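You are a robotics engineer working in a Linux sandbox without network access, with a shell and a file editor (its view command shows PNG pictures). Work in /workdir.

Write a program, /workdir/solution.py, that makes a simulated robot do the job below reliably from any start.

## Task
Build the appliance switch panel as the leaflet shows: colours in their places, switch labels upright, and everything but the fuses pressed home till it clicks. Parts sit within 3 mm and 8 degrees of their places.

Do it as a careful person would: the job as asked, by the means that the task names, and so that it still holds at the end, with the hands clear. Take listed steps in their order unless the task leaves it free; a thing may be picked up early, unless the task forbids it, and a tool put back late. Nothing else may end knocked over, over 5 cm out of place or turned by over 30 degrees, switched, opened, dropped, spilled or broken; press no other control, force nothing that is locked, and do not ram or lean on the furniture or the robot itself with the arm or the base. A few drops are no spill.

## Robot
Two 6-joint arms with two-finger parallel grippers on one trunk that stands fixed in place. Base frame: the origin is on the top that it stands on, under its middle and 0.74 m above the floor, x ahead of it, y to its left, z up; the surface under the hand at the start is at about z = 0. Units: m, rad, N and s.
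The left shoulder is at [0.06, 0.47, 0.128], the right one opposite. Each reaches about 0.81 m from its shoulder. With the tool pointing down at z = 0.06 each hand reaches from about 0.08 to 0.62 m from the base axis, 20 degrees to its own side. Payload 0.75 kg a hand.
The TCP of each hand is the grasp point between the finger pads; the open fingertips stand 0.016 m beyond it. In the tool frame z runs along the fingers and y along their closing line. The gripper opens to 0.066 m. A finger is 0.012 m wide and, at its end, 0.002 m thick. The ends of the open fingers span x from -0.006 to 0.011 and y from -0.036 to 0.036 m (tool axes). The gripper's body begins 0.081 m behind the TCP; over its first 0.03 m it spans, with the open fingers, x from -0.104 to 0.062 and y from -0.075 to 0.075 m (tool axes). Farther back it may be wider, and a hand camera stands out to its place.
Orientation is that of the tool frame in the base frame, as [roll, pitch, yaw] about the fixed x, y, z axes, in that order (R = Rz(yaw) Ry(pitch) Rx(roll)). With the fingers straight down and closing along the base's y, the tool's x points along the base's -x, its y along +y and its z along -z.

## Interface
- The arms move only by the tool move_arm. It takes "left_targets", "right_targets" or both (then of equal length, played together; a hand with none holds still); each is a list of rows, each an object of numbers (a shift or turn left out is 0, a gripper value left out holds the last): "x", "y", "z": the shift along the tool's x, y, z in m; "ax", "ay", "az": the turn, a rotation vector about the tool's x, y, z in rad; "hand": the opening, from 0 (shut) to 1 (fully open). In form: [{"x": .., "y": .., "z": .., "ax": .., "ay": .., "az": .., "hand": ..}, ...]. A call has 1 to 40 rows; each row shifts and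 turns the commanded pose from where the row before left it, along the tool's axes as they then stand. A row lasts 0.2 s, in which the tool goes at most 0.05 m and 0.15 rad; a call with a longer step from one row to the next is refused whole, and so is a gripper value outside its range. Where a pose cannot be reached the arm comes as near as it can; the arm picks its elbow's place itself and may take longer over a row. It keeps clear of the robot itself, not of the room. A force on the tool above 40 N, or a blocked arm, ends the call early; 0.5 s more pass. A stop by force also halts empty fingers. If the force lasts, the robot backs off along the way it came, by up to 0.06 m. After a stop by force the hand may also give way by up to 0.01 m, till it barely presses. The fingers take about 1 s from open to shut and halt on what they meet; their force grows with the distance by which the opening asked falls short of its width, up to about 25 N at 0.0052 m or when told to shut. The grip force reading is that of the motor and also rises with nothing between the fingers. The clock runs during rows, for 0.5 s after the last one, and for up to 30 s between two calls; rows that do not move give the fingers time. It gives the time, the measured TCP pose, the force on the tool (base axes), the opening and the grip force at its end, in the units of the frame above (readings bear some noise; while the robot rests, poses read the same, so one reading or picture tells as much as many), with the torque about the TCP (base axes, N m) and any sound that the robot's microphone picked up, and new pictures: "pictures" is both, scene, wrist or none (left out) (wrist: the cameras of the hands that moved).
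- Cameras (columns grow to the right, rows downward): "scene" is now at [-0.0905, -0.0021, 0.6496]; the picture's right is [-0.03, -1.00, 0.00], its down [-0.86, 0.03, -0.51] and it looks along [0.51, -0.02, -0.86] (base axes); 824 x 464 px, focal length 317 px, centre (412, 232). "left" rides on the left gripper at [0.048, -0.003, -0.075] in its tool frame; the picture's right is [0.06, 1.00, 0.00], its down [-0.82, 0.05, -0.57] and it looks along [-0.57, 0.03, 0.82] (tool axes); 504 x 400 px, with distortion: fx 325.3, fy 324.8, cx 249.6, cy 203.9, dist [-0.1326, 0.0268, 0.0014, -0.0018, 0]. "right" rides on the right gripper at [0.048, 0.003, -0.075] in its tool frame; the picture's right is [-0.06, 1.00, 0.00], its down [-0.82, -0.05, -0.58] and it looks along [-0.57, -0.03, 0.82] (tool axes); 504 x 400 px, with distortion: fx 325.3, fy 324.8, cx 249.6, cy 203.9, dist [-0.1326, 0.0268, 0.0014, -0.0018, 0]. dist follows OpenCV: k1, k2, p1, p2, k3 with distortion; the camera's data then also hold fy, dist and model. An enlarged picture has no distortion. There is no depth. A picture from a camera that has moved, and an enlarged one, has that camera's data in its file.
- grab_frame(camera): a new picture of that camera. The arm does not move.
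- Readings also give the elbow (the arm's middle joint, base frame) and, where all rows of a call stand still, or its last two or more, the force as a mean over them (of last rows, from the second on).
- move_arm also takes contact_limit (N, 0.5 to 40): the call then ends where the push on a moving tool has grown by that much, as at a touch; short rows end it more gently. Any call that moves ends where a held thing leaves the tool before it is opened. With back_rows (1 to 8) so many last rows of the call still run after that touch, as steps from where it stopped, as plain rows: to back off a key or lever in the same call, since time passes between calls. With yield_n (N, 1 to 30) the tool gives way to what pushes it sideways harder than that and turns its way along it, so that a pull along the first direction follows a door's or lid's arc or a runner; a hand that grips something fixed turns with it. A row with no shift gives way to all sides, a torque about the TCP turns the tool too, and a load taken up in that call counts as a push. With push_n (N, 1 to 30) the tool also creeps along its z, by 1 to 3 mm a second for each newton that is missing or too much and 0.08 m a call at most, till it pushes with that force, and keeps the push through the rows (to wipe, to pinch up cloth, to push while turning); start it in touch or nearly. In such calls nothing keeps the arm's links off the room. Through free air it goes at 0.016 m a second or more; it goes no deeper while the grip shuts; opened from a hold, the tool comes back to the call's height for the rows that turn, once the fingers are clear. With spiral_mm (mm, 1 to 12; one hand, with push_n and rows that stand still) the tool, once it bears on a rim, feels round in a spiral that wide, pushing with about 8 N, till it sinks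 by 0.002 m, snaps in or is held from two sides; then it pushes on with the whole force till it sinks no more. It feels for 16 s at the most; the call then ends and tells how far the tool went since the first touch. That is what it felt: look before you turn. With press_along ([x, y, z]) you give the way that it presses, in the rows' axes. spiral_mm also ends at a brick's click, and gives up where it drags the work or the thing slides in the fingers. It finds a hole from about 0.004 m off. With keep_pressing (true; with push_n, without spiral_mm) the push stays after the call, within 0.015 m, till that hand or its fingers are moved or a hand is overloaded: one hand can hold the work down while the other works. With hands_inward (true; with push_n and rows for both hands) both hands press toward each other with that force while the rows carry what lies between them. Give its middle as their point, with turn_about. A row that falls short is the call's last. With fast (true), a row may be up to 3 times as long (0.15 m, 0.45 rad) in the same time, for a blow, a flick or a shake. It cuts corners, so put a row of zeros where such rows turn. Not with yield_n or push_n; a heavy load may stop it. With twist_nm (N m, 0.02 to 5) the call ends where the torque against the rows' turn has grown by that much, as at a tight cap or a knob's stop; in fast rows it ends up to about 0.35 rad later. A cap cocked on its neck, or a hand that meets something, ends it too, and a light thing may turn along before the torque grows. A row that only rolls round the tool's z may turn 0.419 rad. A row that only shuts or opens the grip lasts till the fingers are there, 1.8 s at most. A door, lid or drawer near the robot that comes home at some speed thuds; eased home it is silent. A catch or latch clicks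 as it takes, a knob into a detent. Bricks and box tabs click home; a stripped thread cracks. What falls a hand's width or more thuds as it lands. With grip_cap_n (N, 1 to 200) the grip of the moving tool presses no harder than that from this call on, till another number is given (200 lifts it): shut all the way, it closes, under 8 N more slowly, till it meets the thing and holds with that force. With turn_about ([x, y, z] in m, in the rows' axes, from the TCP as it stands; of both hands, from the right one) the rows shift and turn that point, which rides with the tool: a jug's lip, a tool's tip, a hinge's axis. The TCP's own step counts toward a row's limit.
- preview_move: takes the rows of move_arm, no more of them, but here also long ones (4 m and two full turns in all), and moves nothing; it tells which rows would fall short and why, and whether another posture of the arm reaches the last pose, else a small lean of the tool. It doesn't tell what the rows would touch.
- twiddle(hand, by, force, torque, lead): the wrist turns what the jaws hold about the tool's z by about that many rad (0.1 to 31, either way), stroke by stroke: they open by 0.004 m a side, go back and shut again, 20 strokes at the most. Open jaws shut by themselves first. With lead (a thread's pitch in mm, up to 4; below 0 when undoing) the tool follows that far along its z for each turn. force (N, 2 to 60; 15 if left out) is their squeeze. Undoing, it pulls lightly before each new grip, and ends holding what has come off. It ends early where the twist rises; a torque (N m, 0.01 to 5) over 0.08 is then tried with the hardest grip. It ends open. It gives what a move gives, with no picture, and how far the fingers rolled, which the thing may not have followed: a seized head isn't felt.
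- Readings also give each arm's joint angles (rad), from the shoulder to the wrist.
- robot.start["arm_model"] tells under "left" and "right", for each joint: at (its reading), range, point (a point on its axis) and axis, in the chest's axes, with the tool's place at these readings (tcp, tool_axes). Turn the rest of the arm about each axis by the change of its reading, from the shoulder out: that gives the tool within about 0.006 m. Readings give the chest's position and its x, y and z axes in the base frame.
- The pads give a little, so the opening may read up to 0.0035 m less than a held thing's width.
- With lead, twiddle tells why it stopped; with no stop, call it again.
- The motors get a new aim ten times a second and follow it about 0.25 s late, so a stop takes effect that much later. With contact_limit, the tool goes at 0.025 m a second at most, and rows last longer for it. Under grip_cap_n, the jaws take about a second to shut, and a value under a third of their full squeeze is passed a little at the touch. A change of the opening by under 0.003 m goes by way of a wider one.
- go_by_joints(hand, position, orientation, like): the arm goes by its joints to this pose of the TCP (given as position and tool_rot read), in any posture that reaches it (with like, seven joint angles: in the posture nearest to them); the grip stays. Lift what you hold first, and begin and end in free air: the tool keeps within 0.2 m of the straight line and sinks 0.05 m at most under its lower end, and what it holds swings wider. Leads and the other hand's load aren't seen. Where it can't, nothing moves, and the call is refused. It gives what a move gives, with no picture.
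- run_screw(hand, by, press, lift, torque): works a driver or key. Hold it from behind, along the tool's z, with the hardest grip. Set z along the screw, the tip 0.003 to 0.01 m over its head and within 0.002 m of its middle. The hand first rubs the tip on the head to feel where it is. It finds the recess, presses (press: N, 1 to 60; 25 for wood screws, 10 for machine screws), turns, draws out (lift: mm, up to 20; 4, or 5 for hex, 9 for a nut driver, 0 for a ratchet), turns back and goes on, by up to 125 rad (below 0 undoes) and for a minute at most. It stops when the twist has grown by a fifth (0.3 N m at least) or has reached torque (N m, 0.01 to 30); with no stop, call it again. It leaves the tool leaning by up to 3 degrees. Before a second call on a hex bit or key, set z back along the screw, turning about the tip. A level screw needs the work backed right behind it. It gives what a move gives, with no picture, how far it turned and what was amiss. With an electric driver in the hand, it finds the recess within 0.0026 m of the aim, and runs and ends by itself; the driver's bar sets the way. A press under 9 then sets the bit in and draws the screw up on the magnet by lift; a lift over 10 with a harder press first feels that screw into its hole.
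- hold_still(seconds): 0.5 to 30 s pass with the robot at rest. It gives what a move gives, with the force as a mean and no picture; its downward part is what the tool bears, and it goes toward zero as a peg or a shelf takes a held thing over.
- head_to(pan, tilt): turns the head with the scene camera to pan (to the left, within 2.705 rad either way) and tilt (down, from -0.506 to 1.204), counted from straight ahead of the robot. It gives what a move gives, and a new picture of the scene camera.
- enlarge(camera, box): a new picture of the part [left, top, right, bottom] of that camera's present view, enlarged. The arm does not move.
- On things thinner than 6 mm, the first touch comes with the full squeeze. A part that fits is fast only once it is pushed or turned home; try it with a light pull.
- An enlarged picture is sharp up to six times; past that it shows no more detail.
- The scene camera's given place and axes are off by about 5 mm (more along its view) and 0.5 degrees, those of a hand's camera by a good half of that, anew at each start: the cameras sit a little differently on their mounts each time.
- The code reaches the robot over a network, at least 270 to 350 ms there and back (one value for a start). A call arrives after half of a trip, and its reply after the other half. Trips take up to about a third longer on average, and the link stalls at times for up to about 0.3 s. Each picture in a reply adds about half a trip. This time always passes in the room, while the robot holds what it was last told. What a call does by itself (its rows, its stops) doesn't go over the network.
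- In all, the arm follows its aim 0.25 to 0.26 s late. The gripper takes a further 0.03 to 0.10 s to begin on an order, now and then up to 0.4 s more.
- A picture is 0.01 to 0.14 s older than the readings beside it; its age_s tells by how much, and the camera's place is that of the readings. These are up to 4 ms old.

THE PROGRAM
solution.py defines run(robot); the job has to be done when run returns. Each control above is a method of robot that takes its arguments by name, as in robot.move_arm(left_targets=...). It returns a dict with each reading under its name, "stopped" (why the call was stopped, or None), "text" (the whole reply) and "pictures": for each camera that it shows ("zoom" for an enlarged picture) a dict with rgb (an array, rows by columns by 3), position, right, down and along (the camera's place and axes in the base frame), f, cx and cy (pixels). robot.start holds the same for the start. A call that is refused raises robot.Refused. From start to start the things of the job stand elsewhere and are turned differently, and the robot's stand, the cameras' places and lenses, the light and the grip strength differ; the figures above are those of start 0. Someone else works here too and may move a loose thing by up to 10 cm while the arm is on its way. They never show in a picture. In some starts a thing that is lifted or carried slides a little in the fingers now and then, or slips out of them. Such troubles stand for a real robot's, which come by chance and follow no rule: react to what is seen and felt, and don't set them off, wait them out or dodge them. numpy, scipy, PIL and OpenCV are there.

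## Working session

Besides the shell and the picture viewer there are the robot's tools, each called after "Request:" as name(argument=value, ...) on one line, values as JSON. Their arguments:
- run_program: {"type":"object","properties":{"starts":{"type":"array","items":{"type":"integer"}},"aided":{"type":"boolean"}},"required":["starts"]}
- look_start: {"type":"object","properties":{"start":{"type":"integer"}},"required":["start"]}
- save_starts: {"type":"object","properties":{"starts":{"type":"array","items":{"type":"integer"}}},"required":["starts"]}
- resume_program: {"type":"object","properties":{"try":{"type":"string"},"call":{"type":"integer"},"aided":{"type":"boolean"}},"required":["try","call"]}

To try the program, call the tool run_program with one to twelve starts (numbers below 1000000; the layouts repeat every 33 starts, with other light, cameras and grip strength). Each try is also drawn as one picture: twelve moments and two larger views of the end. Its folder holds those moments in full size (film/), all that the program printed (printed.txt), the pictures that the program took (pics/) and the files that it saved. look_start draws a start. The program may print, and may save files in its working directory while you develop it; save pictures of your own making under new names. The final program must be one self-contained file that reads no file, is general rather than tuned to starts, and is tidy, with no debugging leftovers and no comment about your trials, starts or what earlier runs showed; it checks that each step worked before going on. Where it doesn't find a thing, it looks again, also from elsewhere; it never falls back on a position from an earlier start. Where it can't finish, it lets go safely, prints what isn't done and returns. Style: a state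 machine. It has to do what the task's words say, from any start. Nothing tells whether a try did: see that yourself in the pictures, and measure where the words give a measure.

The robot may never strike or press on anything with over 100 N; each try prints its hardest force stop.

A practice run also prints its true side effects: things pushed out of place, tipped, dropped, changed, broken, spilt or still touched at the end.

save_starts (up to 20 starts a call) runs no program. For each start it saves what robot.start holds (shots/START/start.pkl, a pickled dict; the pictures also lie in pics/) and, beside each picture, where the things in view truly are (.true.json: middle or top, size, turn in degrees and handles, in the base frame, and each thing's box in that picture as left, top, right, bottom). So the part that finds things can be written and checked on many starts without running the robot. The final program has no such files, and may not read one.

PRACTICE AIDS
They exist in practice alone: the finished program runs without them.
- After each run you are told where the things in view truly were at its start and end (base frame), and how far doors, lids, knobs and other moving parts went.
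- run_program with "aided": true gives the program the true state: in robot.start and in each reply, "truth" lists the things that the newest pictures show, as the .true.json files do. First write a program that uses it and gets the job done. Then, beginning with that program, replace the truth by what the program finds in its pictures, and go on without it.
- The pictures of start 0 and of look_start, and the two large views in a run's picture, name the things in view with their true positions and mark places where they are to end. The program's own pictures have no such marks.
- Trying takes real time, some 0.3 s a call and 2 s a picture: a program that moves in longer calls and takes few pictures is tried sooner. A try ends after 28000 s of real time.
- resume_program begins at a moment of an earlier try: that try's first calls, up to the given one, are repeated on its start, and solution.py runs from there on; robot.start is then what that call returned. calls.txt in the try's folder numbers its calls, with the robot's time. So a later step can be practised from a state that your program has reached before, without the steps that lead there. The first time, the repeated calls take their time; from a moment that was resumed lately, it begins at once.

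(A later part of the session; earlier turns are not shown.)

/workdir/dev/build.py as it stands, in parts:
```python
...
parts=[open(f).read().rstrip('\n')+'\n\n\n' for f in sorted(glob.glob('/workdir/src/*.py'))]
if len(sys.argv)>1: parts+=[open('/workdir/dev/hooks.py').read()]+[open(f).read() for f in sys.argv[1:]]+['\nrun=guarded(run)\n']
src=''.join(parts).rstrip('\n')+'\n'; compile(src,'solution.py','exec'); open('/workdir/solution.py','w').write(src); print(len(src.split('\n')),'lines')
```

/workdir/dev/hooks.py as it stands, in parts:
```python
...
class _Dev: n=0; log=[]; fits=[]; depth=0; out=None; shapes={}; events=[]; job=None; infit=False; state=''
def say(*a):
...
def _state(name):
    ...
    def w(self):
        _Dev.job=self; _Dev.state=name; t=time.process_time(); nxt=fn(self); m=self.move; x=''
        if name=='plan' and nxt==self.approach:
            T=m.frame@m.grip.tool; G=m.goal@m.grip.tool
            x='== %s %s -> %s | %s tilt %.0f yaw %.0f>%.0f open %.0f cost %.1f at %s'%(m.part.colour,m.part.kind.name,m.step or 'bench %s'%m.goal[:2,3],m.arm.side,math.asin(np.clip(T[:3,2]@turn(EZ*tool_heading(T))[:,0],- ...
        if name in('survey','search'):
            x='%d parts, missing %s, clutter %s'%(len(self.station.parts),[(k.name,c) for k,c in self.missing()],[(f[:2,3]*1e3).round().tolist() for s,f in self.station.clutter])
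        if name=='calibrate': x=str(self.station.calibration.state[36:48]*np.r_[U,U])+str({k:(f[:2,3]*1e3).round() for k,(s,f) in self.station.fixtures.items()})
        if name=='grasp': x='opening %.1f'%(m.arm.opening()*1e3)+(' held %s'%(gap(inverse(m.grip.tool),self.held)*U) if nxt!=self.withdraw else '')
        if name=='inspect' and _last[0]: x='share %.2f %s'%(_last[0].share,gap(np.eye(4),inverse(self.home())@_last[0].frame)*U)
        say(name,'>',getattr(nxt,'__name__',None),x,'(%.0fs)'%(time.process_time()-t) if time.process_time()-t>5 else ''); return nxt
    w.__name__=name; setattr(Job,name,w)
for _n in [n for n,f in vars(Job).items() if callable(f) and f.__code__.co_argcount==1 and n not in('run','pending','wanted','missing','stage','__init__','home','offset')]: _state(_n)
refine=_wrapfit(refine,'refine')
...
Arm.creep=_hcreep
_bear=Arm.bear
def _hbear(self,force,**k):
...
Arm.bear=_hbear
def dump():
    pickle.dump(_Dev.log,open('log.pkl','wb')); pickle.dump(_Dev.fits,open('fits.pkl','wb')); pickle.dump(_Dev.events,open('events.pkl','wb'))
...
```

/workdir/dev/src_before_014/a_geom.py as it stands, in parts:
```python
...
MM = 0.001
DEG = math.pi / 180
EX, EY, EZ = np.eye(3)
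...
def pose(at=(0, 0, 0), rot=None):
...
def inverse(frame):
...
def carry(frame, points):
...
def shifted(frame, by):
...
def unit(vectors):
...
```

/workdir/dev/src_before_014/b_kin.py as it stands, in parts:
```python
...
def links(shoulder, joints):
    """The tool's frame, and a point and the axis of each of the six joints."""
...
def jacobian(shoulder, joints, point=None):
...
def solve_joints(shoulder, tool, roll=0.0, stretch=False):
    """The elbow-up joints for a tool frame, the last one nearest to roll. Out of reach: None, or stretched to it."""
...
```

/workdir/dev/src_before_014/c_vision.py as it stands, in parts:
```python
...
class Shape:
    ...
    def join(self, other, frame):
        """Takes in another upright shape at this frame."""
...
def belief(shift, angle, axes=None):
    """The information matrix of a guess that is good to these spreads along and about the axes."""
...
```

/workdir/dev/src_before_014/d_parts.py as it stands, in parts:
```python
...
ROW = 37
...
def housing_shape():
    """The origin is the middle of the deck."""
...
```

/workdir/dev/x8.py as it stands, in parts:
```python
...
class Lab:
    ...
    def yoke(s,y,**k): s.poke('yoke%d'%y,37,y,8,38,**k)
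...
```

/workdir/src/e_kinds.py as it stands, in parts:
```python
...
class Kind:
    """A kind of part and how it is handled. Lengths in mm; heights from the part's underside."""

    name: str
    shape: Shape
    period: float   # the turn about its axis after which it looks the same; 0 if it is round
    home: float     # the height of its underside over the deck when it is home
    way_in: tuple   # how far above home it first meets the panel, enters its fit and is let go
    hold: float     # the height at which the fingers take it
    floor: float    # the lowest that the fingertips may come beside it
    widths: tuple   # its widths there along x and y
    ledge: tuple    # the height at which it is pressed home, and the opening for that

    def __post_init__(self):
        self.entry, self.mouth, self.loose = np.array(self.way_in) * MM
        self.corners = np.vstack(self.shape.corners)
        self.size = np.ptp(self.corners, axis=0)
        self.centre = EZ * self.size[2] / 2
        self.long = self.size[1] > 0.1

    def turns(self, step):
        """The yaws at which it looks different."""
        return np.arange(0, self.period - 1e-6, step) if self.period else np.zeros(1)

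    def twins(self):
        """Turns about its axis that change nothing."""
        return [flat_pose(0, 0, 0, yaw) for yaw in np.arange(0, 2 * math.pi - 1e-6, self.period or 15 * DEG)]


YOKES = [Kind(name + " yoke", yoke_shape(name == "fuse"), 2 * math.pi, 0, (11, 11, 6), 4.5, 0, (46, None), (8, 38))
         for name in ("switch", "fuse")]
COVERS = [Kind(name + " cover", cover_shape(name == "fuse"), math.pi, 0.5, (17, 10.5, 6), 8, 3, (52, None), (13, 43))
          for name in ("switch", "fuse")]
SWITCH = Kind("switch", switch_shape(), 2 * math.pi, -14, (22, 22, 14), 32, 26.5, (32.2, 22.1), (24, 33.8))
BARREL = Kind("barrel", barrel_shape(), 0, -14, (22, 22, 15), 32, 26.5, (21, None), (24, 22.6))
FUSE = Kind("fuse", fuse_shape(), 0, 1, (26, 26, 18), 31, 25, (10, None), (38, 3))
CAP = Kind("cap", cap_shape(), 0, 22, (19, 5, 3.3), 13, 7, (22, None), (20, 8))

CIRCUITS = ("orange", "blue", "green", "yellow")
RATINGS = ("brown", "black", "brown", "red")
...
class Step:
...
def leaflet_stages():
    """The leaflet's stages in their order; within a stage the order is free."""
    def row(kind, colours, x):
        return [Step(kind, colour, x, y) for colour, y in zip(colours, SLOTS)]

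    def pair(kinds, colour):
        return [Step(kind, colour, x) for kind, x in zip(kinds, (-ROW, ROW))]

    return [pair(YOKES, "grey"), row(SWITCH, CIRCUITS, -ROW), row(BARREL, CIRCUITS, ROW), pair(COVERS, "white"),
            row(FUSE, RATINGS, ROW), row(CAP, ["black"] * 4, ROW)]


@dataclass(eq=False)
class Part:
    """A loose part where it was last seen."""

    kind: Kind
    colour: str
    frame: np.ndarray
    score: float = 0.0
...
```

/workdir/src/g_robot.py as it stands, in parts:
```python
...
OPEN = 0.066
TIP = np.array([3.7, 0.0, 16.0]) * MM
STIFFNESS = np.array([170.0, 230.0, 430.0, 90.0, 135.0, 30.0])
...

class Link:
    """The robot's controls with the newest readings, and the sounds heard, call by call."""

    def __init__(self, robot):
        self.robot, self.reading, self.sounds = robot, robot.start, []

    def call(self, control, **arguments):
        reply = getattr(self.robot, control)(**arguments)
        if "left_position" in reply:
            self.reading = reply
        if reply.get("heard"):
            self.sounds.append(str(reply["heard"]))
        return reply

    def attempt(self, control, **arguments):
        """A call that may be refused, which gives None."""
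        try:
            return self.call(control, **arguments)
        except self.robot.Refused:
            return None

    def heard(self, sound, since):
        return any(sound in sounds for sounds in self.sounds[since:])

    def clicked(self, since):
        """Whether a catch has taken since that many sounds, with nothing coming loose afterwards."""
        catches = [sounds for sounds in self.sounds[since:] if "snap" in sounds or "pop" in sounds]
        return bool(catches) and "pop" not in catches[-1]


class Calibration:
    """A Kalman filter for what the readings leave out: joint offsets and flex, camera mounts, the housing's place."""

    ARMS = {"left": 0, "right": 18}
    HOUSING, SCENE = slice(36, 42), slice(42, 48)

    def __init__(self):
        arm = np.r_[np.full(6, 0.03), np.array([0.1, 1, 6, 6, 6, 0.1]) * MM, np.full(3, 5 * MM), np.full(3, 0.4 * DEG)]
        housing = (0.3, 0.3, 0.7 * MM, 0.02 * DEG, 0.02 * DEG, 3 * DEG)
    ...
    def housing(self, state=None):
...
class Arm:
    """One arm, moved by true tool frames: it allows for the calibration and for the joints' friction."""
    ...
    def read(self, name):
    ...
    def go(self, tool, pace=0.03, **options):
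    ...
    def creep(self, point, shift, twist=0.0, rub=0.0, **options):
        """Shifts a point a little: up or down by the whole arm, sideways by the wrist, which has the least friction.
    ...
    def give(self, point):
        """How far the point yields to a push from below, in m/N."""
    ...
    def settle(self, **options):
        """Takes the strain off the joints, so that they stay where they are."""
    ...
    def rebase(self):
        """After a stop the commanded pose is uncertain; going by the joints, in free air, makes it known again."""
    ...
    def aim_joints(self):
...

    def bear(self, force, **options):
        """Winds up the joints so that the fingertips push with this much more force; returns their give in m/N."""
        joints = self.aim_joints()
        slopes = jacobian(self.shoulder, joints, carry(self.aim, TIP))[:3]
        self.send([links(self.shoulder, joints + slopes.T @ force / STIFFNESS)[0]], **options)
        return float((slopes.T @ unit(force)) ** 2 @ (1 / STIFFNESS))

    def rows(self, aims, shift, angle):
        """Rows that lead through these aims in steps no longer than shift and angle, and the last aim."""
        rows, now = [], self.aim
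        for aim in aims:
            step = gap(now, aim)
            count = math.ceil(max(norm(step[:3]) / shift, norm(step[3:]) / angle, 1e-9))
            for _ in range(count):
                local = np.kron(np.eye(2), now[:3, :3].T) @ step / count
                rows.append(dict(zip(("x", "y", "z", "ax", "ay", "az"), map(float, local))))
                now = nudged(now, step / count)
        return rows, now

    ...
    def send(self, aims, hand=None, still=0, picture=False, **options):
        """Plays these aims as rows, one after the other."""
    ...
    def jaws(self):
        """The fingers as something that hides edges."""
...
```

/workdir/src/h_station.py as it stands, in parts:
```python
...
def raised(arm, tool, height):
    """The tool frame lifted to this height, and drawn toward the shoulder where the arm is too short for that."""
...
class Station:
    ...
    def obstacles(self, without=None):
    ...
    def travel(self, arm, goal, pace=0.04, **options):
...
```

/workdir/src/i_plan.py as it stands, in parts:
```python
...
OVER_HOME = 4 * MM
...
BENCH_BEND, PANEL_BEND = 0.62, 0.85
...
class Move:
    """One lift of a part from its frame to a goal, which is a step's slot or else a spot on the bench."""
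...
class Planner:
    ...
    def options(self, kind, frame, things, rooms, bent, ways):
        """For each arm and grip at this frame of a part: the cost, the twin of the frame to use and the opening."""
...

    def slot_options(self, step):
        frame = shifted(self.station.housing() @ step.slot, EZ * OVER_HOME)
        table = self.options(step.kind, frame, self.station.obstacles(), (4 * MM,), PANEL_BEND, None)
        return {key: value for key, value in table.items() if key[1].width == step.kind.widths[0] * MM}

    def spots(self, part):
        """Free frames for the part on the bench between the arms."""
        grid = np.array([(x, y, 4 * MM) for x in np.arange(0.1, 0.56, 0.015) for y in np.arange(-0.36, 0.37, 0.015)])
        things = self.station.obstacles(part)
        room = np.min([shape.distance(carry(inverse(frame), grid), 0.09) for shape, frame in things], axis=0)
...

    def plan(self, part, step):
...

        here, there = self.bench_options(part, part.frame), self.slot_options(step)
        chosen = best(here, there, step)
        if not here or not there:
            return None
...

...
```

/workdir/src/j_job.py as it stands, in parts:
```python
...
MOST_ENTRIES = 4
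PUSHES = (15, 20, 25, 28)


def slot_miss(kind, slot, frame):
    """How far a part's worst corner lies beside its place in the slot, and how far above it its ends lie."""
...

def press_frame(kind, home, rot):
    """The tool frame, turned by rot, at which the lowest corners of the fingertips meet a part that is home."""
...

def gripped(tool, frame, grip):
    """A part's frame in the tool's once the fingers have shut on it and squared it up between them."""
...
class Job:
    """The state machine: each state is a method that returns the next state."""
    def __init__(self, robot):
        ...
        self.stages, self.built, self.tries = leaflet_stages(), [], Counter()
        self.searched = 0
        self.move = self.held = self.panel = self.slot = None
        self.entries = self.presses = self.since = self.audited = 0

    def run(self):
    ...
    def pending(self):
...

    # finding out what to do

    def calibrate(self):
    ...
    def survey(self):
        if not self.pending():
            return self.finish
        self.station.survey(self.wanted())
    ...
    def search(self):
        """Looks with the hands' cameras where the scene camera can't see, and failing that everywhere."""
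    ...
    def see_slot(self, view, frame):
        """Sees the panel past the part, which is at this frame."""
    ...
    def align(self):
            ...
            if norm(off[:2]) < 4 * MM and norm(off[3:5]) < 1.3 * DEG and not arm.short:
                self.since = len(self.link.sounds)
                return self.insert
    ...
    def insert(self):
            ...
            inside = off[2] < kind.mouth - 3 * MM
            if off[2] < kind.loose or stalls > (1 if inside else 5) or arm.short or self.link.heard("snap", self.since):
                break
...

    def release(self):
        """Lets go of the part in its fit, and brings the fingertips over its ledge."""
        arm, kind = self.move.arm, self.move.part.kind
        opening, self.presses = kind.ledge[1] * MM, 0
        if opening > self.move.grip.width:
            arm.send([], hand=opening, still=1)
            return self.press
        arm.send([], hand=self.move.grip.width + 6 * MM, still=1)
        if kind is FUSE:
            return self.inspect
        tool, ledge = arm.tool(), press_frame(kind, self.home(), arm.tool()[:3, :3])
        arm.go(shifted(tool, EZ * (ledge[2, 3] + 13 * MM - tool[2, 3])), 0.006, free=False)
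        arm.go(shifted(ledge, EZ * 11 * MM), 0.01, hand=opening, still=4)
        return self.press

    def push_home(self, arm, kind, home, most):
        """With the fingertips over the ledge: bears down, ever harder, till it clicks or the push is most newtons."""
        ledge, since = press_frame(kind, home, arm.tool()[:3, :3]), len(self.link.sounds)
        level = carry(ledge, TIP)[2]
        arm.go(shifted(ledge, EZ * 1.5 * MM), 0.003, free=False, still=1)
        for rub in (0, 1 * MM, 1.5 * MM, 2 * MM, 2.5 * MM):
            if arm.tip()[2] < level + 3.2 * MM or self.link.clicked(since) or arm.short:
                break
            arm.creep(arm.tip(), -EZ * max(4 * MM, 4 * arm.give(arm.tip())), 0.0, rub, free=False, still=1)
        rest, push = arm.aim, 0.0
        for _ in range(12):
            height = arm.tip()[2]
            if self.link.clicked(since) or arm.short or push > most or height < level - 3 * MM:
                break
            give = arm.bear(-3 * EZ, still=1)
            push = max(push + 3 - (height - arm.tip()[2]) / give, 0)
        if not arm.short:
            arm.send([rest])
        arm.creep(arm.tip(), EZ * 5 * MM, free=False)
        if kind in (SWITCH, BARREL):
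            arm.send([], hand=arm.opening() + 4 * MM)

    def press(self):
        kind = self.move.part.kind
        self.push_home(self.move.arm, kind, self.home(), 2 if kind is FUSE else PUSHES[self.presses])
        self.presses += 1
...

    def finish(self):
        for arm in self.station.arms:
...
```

```bash
cd /workdir; cp -r src dev/src_before_017; python3 - <<'E'
def sub(f,a,b):
    s=open(f).read(); assert s.count(a)==1,(f,a,s.count(a)); open(f,'w').write(s.replace(a,b))
def between(f,a,b,new):
    s=open(f).read(); i=s.index(a); j=s.index(b,i); open(f,'w').write(s[:i]+new+s[j:])
f='src/g_robot.py'
between(f,'class Link:','class Calibration:','''class Link:
    """The robot's controls with the newest readings, and a count of the sounds heard."""

    def __init__(self, robot):
        self.robot, self.reading, self.heard = robot, robot.start, Counter()

    def call(self, control, **arguments):
        reply = getattr(self.robot, control)(**arguments)
        if "left_position" in reply:
            self.reading = reply
        for sound in ("snap", "pop", "thud"):
            self.heard[sound] += str(reply.get("heard")).count(sound)
        return reply

    def attempt(self, control, **arguments):
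        """A call that may be refused, which gives None."""
        try:
            return self.call(control, **arguments)
        except self.robot.Refused:
            return None

    def catches(self):
        """How many catches hold: each snaps as it takes and pops as it lets go."""
        return self.heard["snap"] - self.heard["pop"]


''')
between(f,'    def bear(self','    def rows(self','''    def wound(self, force):
        """The aim at which the fingertips push with this much more force."""
        joints = self.aim_joints()
        slopes = jacobian(self.shoulder, joints, carry(self.aim, TIP))[:3]
        return links(self.shoulder, joints + slopes.T @ force / STIFFNESS)[0]

''')
f='src/e_kinds.py'
sub(f,"    ledge: tuple    # the height at which it is pressed home, and the opening for that\n","    ledges: tuple   # the height at which it is pressed home and the opening for that; then the same under a cover\n")
sub(f,'(46, None), (8, 38))','(46, None), ((8, 38),))')
sub(f,'(52, None), (13, 43))','(52, None), ((13, 43),))')
sub(f,'(32.2, 22.1), (24, 33.8))','(32.2, 22.1), ((24, 33.8), (35, 28.4)))')
sub(f,'(21, None), (24, 22.6))','(21, None), ((24, 22.6), (36, 17.2)))')
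sub(f,'(10, None), (38, 3))','(10, None), ((38, 3),))')
sub(f,'(22, None), (20, 8))','(22, None), ((20, 1),))')
sub(f,'''    return [pair(YOKES, "grey"), row(SWITCH, CIRCUITS, -ROW), row(BARREL, CIRCUITS, ROW), pair(COVERS, "white"),
            row(FUSE, RATINGS, ROW), row(CAP, ["black"] * 4, ROW)]
''','''    return [pair(YOKES, "grey"), row(SWITCH, CIRCUITS, -ROW), row(BARREL, CIRCUITS, ROW), pair(COVERS, "white"),
            row(FUSE, RATINGS, ROW), row(CAP, ["black"] * 4, ROW)]


def panel_shape(steps):
    """The housing with these steps' parts in their places."""
    shape = housing_shape()
    for step in steps:
        shape.join(step.kind.shape, step.slot)
    return shape
''')
f='src/i_plan.py'
between(f,'    def slot_options(','    def spots(','''    def slot_options(self, step, things, room=4 * MM):
        frame = shifted(self.station.housing() @ step.slot, EZ * OVER_HOME)
        table = self.options(step.kind, frame, things, (room,), PANEL_BEND, None)
        return {key: value for key, value in table.items() if key[1].width == step.kind.widths[0] * MM}

    def revisit(self, step, built):
        """A move that only takes the hand back to a part in the panel, or None."""
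        station = self.station
        rest = panel_shape([other for other in built if (other.x, other.y) != (step.x, step.y)])
        things = [(rest if shape is station.panel else shape, frame) for shape, frame in station.obstacles()]
        moves = [Move(arm, None, grip, goal, opening, goal, step, cost + grip.cost)
                 for (arm, grip), (cost, goal, opening) in self.slot_options(step, things, 8 * MM).items()]
        return min(moves, key=lambda move: move.cost, default=None)

''')
sub(f,'self.slot_options(step)\n','self.slot_options(step, self.station.obstacles())\n')
f='src/j_job.py'
sub(f,'PUSHES = (15, 20, 25, 28)\n','MOST_PRESSES = 3\n')
between(f,'def press_frame(','def gripped(','''def press_frame(spot, rot):
    """The tool frame, turned by rot, at which the lowest corners of the fingertips lie round the spot."""
    return pose(spot - rot @ (TIP - EX * np.clip(rot[2, 0] * 30, -5, 5) * MM), rot)


''')
sub(f,'''        self.entries = self.presses = self.since = self.audited = 0
''','''        self.entries = self.presses = self.snaps = self.doubts = 0
        self.remedies = None
''')
sub(f,'''    # finding out what to do
''','''    def snapped(self):
        """Whether a catch has taken since the part in hand came to its slot."""
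        return self.link.heard["snap"] > self.snaps

    def unclicked(self):
        """How many of the catches built so far don't hold."""
        return sum(step.kind is not FUSE for step in self.built) - self.link.catches() - self.doubts

    # finding out what to do
''')
sub(f,'self.since = len(self.link.sounds)','self.snaps = self.link.heard["snap"]')
s=open(f).read().replace('self.link.heard("snap", self.since)','self.snapped()'); open(f,'w').write(s)
sub(f,'''        self.searched = 0
        return self.survey

    def put_aside''','''        self.searched = 0
        return self.audit

    def put_aside''')
between(f,'    def release(self):','    def finish(self):','''    def release(self):
        """Lets go of the part in its fit, and brings the fingertips over its ledge."""
        arm, kind = self.move.arm, self.move.part.kind
        (height, opening), self.presses = kind.ledges[0], 0
        if opening * MM > self.move.grip.width:
            arm.send([], hand=opening * MM, still=1)
            return self.press
        arm.send([], hand=self.move.grip.width + 6 * MM, still=1)
        if kind is FUSE:
            return self.inspect
        tool = arm.tool()
        ledge = press_frame(carry(self.home(), EZ * height * MM), tool[:3, :3])
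        arm.go(shifted(tool, EZ * (ledge[2, 3] + 13 * MM - tool[2, 3])), 0.006, free=False)
        arm.go(shifted(ledge, EZ * 11 * MM), 0.01, hand=opening * MM, still=4)
        return self.press

    def come_over(self, spot, opening):
        """Brings the fingertips from above to just over a ledge of the part in its slot."""
        arm, kind = self.move.arm, self.move.step.kind
        ledge, top = press_frame(spot, arm.tool()[:3, :3]), carry(self.home(), EZ * kind.size[2])[2]
        straddles = kind in (SWITCH, BARREL)
        arm.go(shifted(ledge, EZ * (top + 12 * MM - spot[2])), 0.01, hand=opening + 6 * MM * straddles, still=4)
        if straddles:
            arm.go(shifted(ledge, EZ * min(7 * MM, top - spot[2] - 1 * MM)), 0.006, free=False)
            arm.send([], hand=opening, still=1)

    def push_home(self, spot, owed, most):
        """Bears down on the spot, ever harder, till so many more catches hold or the push is most newtons.

        A catch takes only under a moderate push on its own part, and a hard push at the end of a row frees the yoke."""
        arm, kind, link = self.move.arm, self.move.step.kind, self.link
        catches, pops = link.catches() + owed, link.heard["pop"]
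        rate, push, rubs = CAP_RATE if kind is CAP else 2.0, 0.0, 0
        arm.go(shifted(press_frame(spot, arm.tool()[:3, :3]), EZ * 3 * MM), 0.003, free=False, still=1)
        for _ in range(30):
            tip = arm.tip()
            height = tip[2] - spot[2]
            if link.catches() >= catches or link.heard["pop"] > pops or arm.short or push >= most or height < -3 * MM:
                break
            if height > 3.5 * MM and (push > 4.5 or height > 6 * MM) and rubs < 4:
                rubs += 1
                arm.creep(tip, -EZ * 1 * MM, 0.0, (0.5 + 0.5 * rubs) * MM, free=False, still=1)
            else:
                arm.send([arm.wound(-rate * EZ)], still=1)
                push += rate
            push = max(push - (tip[2] - arm.tip()[2]) / arm.give(tip), 0)
        if not arm.short:
            arm.send([arm.wound(push * EZ)])
        arm.creep(arm.tip(), EZ * 5 * MM, free=False)
        if kind in (SWITCH, BARREL):
            arm.send([], hand=arm.opening() + 4 * MM)

    def press(self):
        kind = self.move.step.kind
        spot = carry(self.home(), EZ * kind.ledges[0][0] * MM)
        most = 2 if kind is FUSE else (16 if kind is CAP else 11) + 5 * self.presses
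        self.push_home(spot, 0 if self.snapped() else 1, most)
        self.presses += 1
        return self.inspect

    def clear_off(self):
        """Takes the hand up from the part in its slot and opens it; gives the view from there."""
        arm = self.move.arm
        top = carry(self.home(), EZ * self.move.step.kind.size[2])[2]
        arm.go(raised(arm, arm.tool(), arm.tool()[2, 3] + max(top + 14 * MM - arm.tip()[2], 10 * MM)), 0.008, free=False)
        arm.rebase()
        return arm.send([], hand=OPEN, picture=True)

    def inspect(self):
        """Looks whether the part is home."""
        station, arm, step = self.station, self.move.arm, self.move.step
        kind, view = step.kind, self.clear_off()
        self.see_slot(view, self.home())
        home = self.home()
        blockers = [(*arm.jaws(), 0.8 * MM), (station.panel, self.panel, -0.5 * MM)]
        fit = search([view], kind.shape, home, belief((1 * MM, 1 * MM, 4 * MM), 2 * DEG), 10, blockers)
        beside, above = slot_miss(kind, home, fit.frame)
        there = fit.share > 0.5 and beside < 2.5 * MM and above < 2.5 * MM
        spent = self.presses >= MOST_PRESSES
        if there and (kind is FUSE or self.snapped() or spent) or self.snapped() and spent:
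            self.built.append(step)
            station.parts.remove(self.move.part)
            station.panel = panel_shape(self.built)
            return self.audit
        if not spent and (fit.share > 0.5 or self.snapped()):
            height, opening = kind.ledges[0]
            self.come_over(carry(home, EZ * height * MM), opening * MM)
            return self.press
        return self.withdraw

    # making good what has come loose

    def covered(self, step):
        return any(other.kind in COVERS and other.x == step.x for other in self.built)

    def suspects(self, last):
        """What to try, in order, for a catch that let go during this step: a part, and whether to shake it first.

        A hidden catch is reached by shaking the part above it loose and pressing on that."""
        def hidden(step):
            capped = any(other.kind is CAP and (other.x, other.y) == (step.x, step.y) for other in self.built)
            return step.kind is FUSE or step.kind is BARREL and capped or step.kind in YOKES and self.covered(step)

        near = sorted((step for step in self.built if not hidden(step)),
                      key=lambda step: (step.x != last.x, step.kind not in YOKES, abs(step.y - last.y)))
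        row, rest = [step for step in near if step.x == last.x], [step for step in near if step.x != last.x]
        first = [(step, step.kind is CAP) for step in row[:1]] * 2
        first[1:1] = [(step, False) for step in row[1:] if step.kind is not CAP]
        first += [(step, True) for step in row if step.kind in COVERS]
        return first * 2 + [(step, False) for step in rest] + [
            (step, True) for step in row[1:] + rest if step.kind in (CAP, *COVERS)] + first

    def audit(self):
        """Every pop must have been made good by a snap; else the parts that may be loose are gone over."""
        if self.unclicked() > 0 and self.remedies is None:
            self.remedies = self.suspects(self.move.step or self.built[-1])
        while self.unclicked() > 0 and self.remedies:
            step, shake = self.remedies.pop(0)
            move = self.planner.revisit(step, self.built)
            if move:
                self.move, self.panel = move, self.station.housing()
                self.slot = inverse(self.panel) @ shifted(move.goal, -EZ * OVER_HOME)
                tool = move.goal @ move.grip.tool
                view = self.station.travel(move.arm, shifted(tool, EZ * (self.panel[2, 3] + 68 * MM - tool[2, 3])), 0.03,
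                                           hand=move.opening, still=1, picture=True)
                self.see_slot(view, self.home())
                return self.shake if shake else self.mend
        self.doubts += self.unclicked()
        self.remedies = None
        return self.survey

    def shake(self):
        """Grips a part of the panel and pushes it to and fro, which frees its catch and those under it."""
        arm, move = self.move.arm, self.move
        tool = shifted(self.home(), EZ * 2.5 * MM) @ move.grip.tool
        arm.go(tool, 0.006, free=False)
        arm.settle()
        arm.send([], hand=0, still=1)
        across, rest = unit(tool[:3, 1] * (1, 1, 0)), arm.aim
        arm.send([arm.wound(across * force) for force in SHAKE])
        if move.step.kind in COVERS or SHAKE_LIFT:
            arm.creep(arm.tip(), EZ * 3 * MM, free=False, still=1)
        arm.send([], hand=move.opening, still=1)
        arm.go(shifted(arm.tool(), EZ * (self.panel[2, 3] + 54 * MM - arm.tip()[2])), 0.008, free=False)
        return self.mend

    def mend(self):
        """Presses a part of the panel home again."""
        arm, step = self.move.arm, self.move.step
        height, opening = step.kind.ledges[-1 if self.covered(step) else 0]
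        end = math.copysign(66 * MM, arm.shoulder[1]) * (step.kind in YOKES)
        spot = carry(self.home(), EZ * height * MM) + end * self.panel[:3, 1]
        self.come_over(spot, opening * MM)
        self.push_home(spot, self.unclicked(), 15 if step.kind is CAP else 8 if abs(step.y) > 30 else 11)
        self.clear_off()
        return self.audit

''')
sub(f,'MOST_PRESSES = 3\n','MOST_PRESSES = 3\nCAP_RATE = 1.0\nSHAKE = (4, 8, 10, 10, 3, -4, -8, -10, -10, -4, 0, 0)\nSHAKE_LIFT = False\n')
sub(f,'''        if not self.pending():
            print("The panel is built.")''','''        if self.doubts > 0:
            print("Not done: %d of the catches didn't click home." % self.doubts)
        elif not self.pending():
            print("The panel is built.")''')
f='dev/hooks.py'
between(f,'_bear=Arm.bear','def dump','''_ph=Job.push_home
def _hph(self,spot,owed,most):
    a=_Dev.n; _ph(self,spot,owed,most); arm=self.move.arm; s=arm.side; L=[d for d in _Dev.log[a:] if s+'_position' in d]; out=[]
    for d in L:
        T=pose(d[s+'_position'],Rotation.from_euler('xyz',d[s+'_tool_rot']).as_matrix()); q=solve_joints(arm.shoulder,T,arm.joints()[5],stretch=True)
        h=(carry(arm.calibration.tool(arm,q),TIP)[2]-spot[2])*1e3; out.append('%.1f/%.0f%s'%(h,d[s+'_contact_force'][2],'*'+d['heard'].replace(', ','+') if d.get('heard') else ''))
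    say('  push',self.move.step.kind.name,self.move.step.y,'owed',owed,':',' '.join(out))
Job.push_home=_hph
''')
sub(f,"'home','offset')]","'home','offset','snapped','unclicked','clear_off')]")
sub(f,"        if name=='grasp':","        if name=='audit' and nxt!=self.survey: x='%s unclicked %d'%(m.step,self.unclicked())\n        if name=='audit' and self.doubts: x+=' doubts %d'%self.doubts\n        if name=='grasp':")
E
grep -n "self.link.sounds\|\.ledge\b\|clicked(\|\.bear" src/*.py dev/hooks.py; python3 dev/build.py dev/none.py
```

```text
src/j_job.py:64:    def unclicked(self):
src/j_job.py:424:        if self.unclicked() > 0 and self.remedies is None:
src/j_job.py:426:        while self.unclicked() > 0 and self.remedies:
src/j_job.py:437:        self.doubts += self.unclicked()
src/j_job.py:463:        self.push_home(spot, self.unclicked(), 15 if step.kind is CAP else 8 if abs(step.y) > 30 else 11)
dev/hooks.py:70:        if name=='audit' and nxt!=self.survey: x='%s unclicked %d'%(m.step,self.unclicked())
2256 lines
```

```bash
cd /workdir && ls && wc -l src/*.py dev/*.py
```

```text
dev
pics
runs
shots
solution.py
src
start0
    80 src/a_geom.py
    45 src/b_kin.py
   369 src/c_vision.py
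   158 src/d_parts.py
    93 src/e_kinds.py
   165 src/f_finder.py
   319 src/g_robot.py
   247 src/h_station.py
   175 src/i_plan.py
   479 src/j_job.py
     8 dev/a1.py
    18 dev/a2.py
    32 dev/a3.py
    19 dev/a4.py
    33 dev/a5.py
    19 dev/a6.py
    19 dev/a7.py
    10 dev/a8.py
    12 dev/a9.py
     4 dev/build.py
    16 dev/c1.py
     9 dev/c2.py
    29 dev/c3.py
    40 dev/c4.py
    31 dev/c5.py
    60 dev/dims0.py
    48 dev/dims1.py
    20 dev/f1.py
    22 dev/f2.py
    10 dev/f3.py
     9 dev/fing.py
    11 dev/fu.py
    23 dev/fu2.py
   110 dev/hooks.py
    10 dev/j1.py
    15 dev/j2.py
    24 dev/j3.py
    68 dev/lib0.py
    18 dev/mont.py
     1 dev/none.py
     8 dev/pz.py
    19 dev/pz2.py
     4 dev/sf.py
    32 dev/sm.py
     8 dev/st.py
    25 dev/t1.py
    27 dev/t2.py
    25 dev/t3.py
    16 dev/tr.py
   143 dev/vt.py
    83 dev/x1.py
    58 dev/x2.py
     8 dev/x3.py
    39 dev/x4.py
    35 dev/x5.py
    47 dev/x6.py
    48 dev/x7.py
   100 dev/x8.py
    56 dev/xlib.py
  3659 total
```

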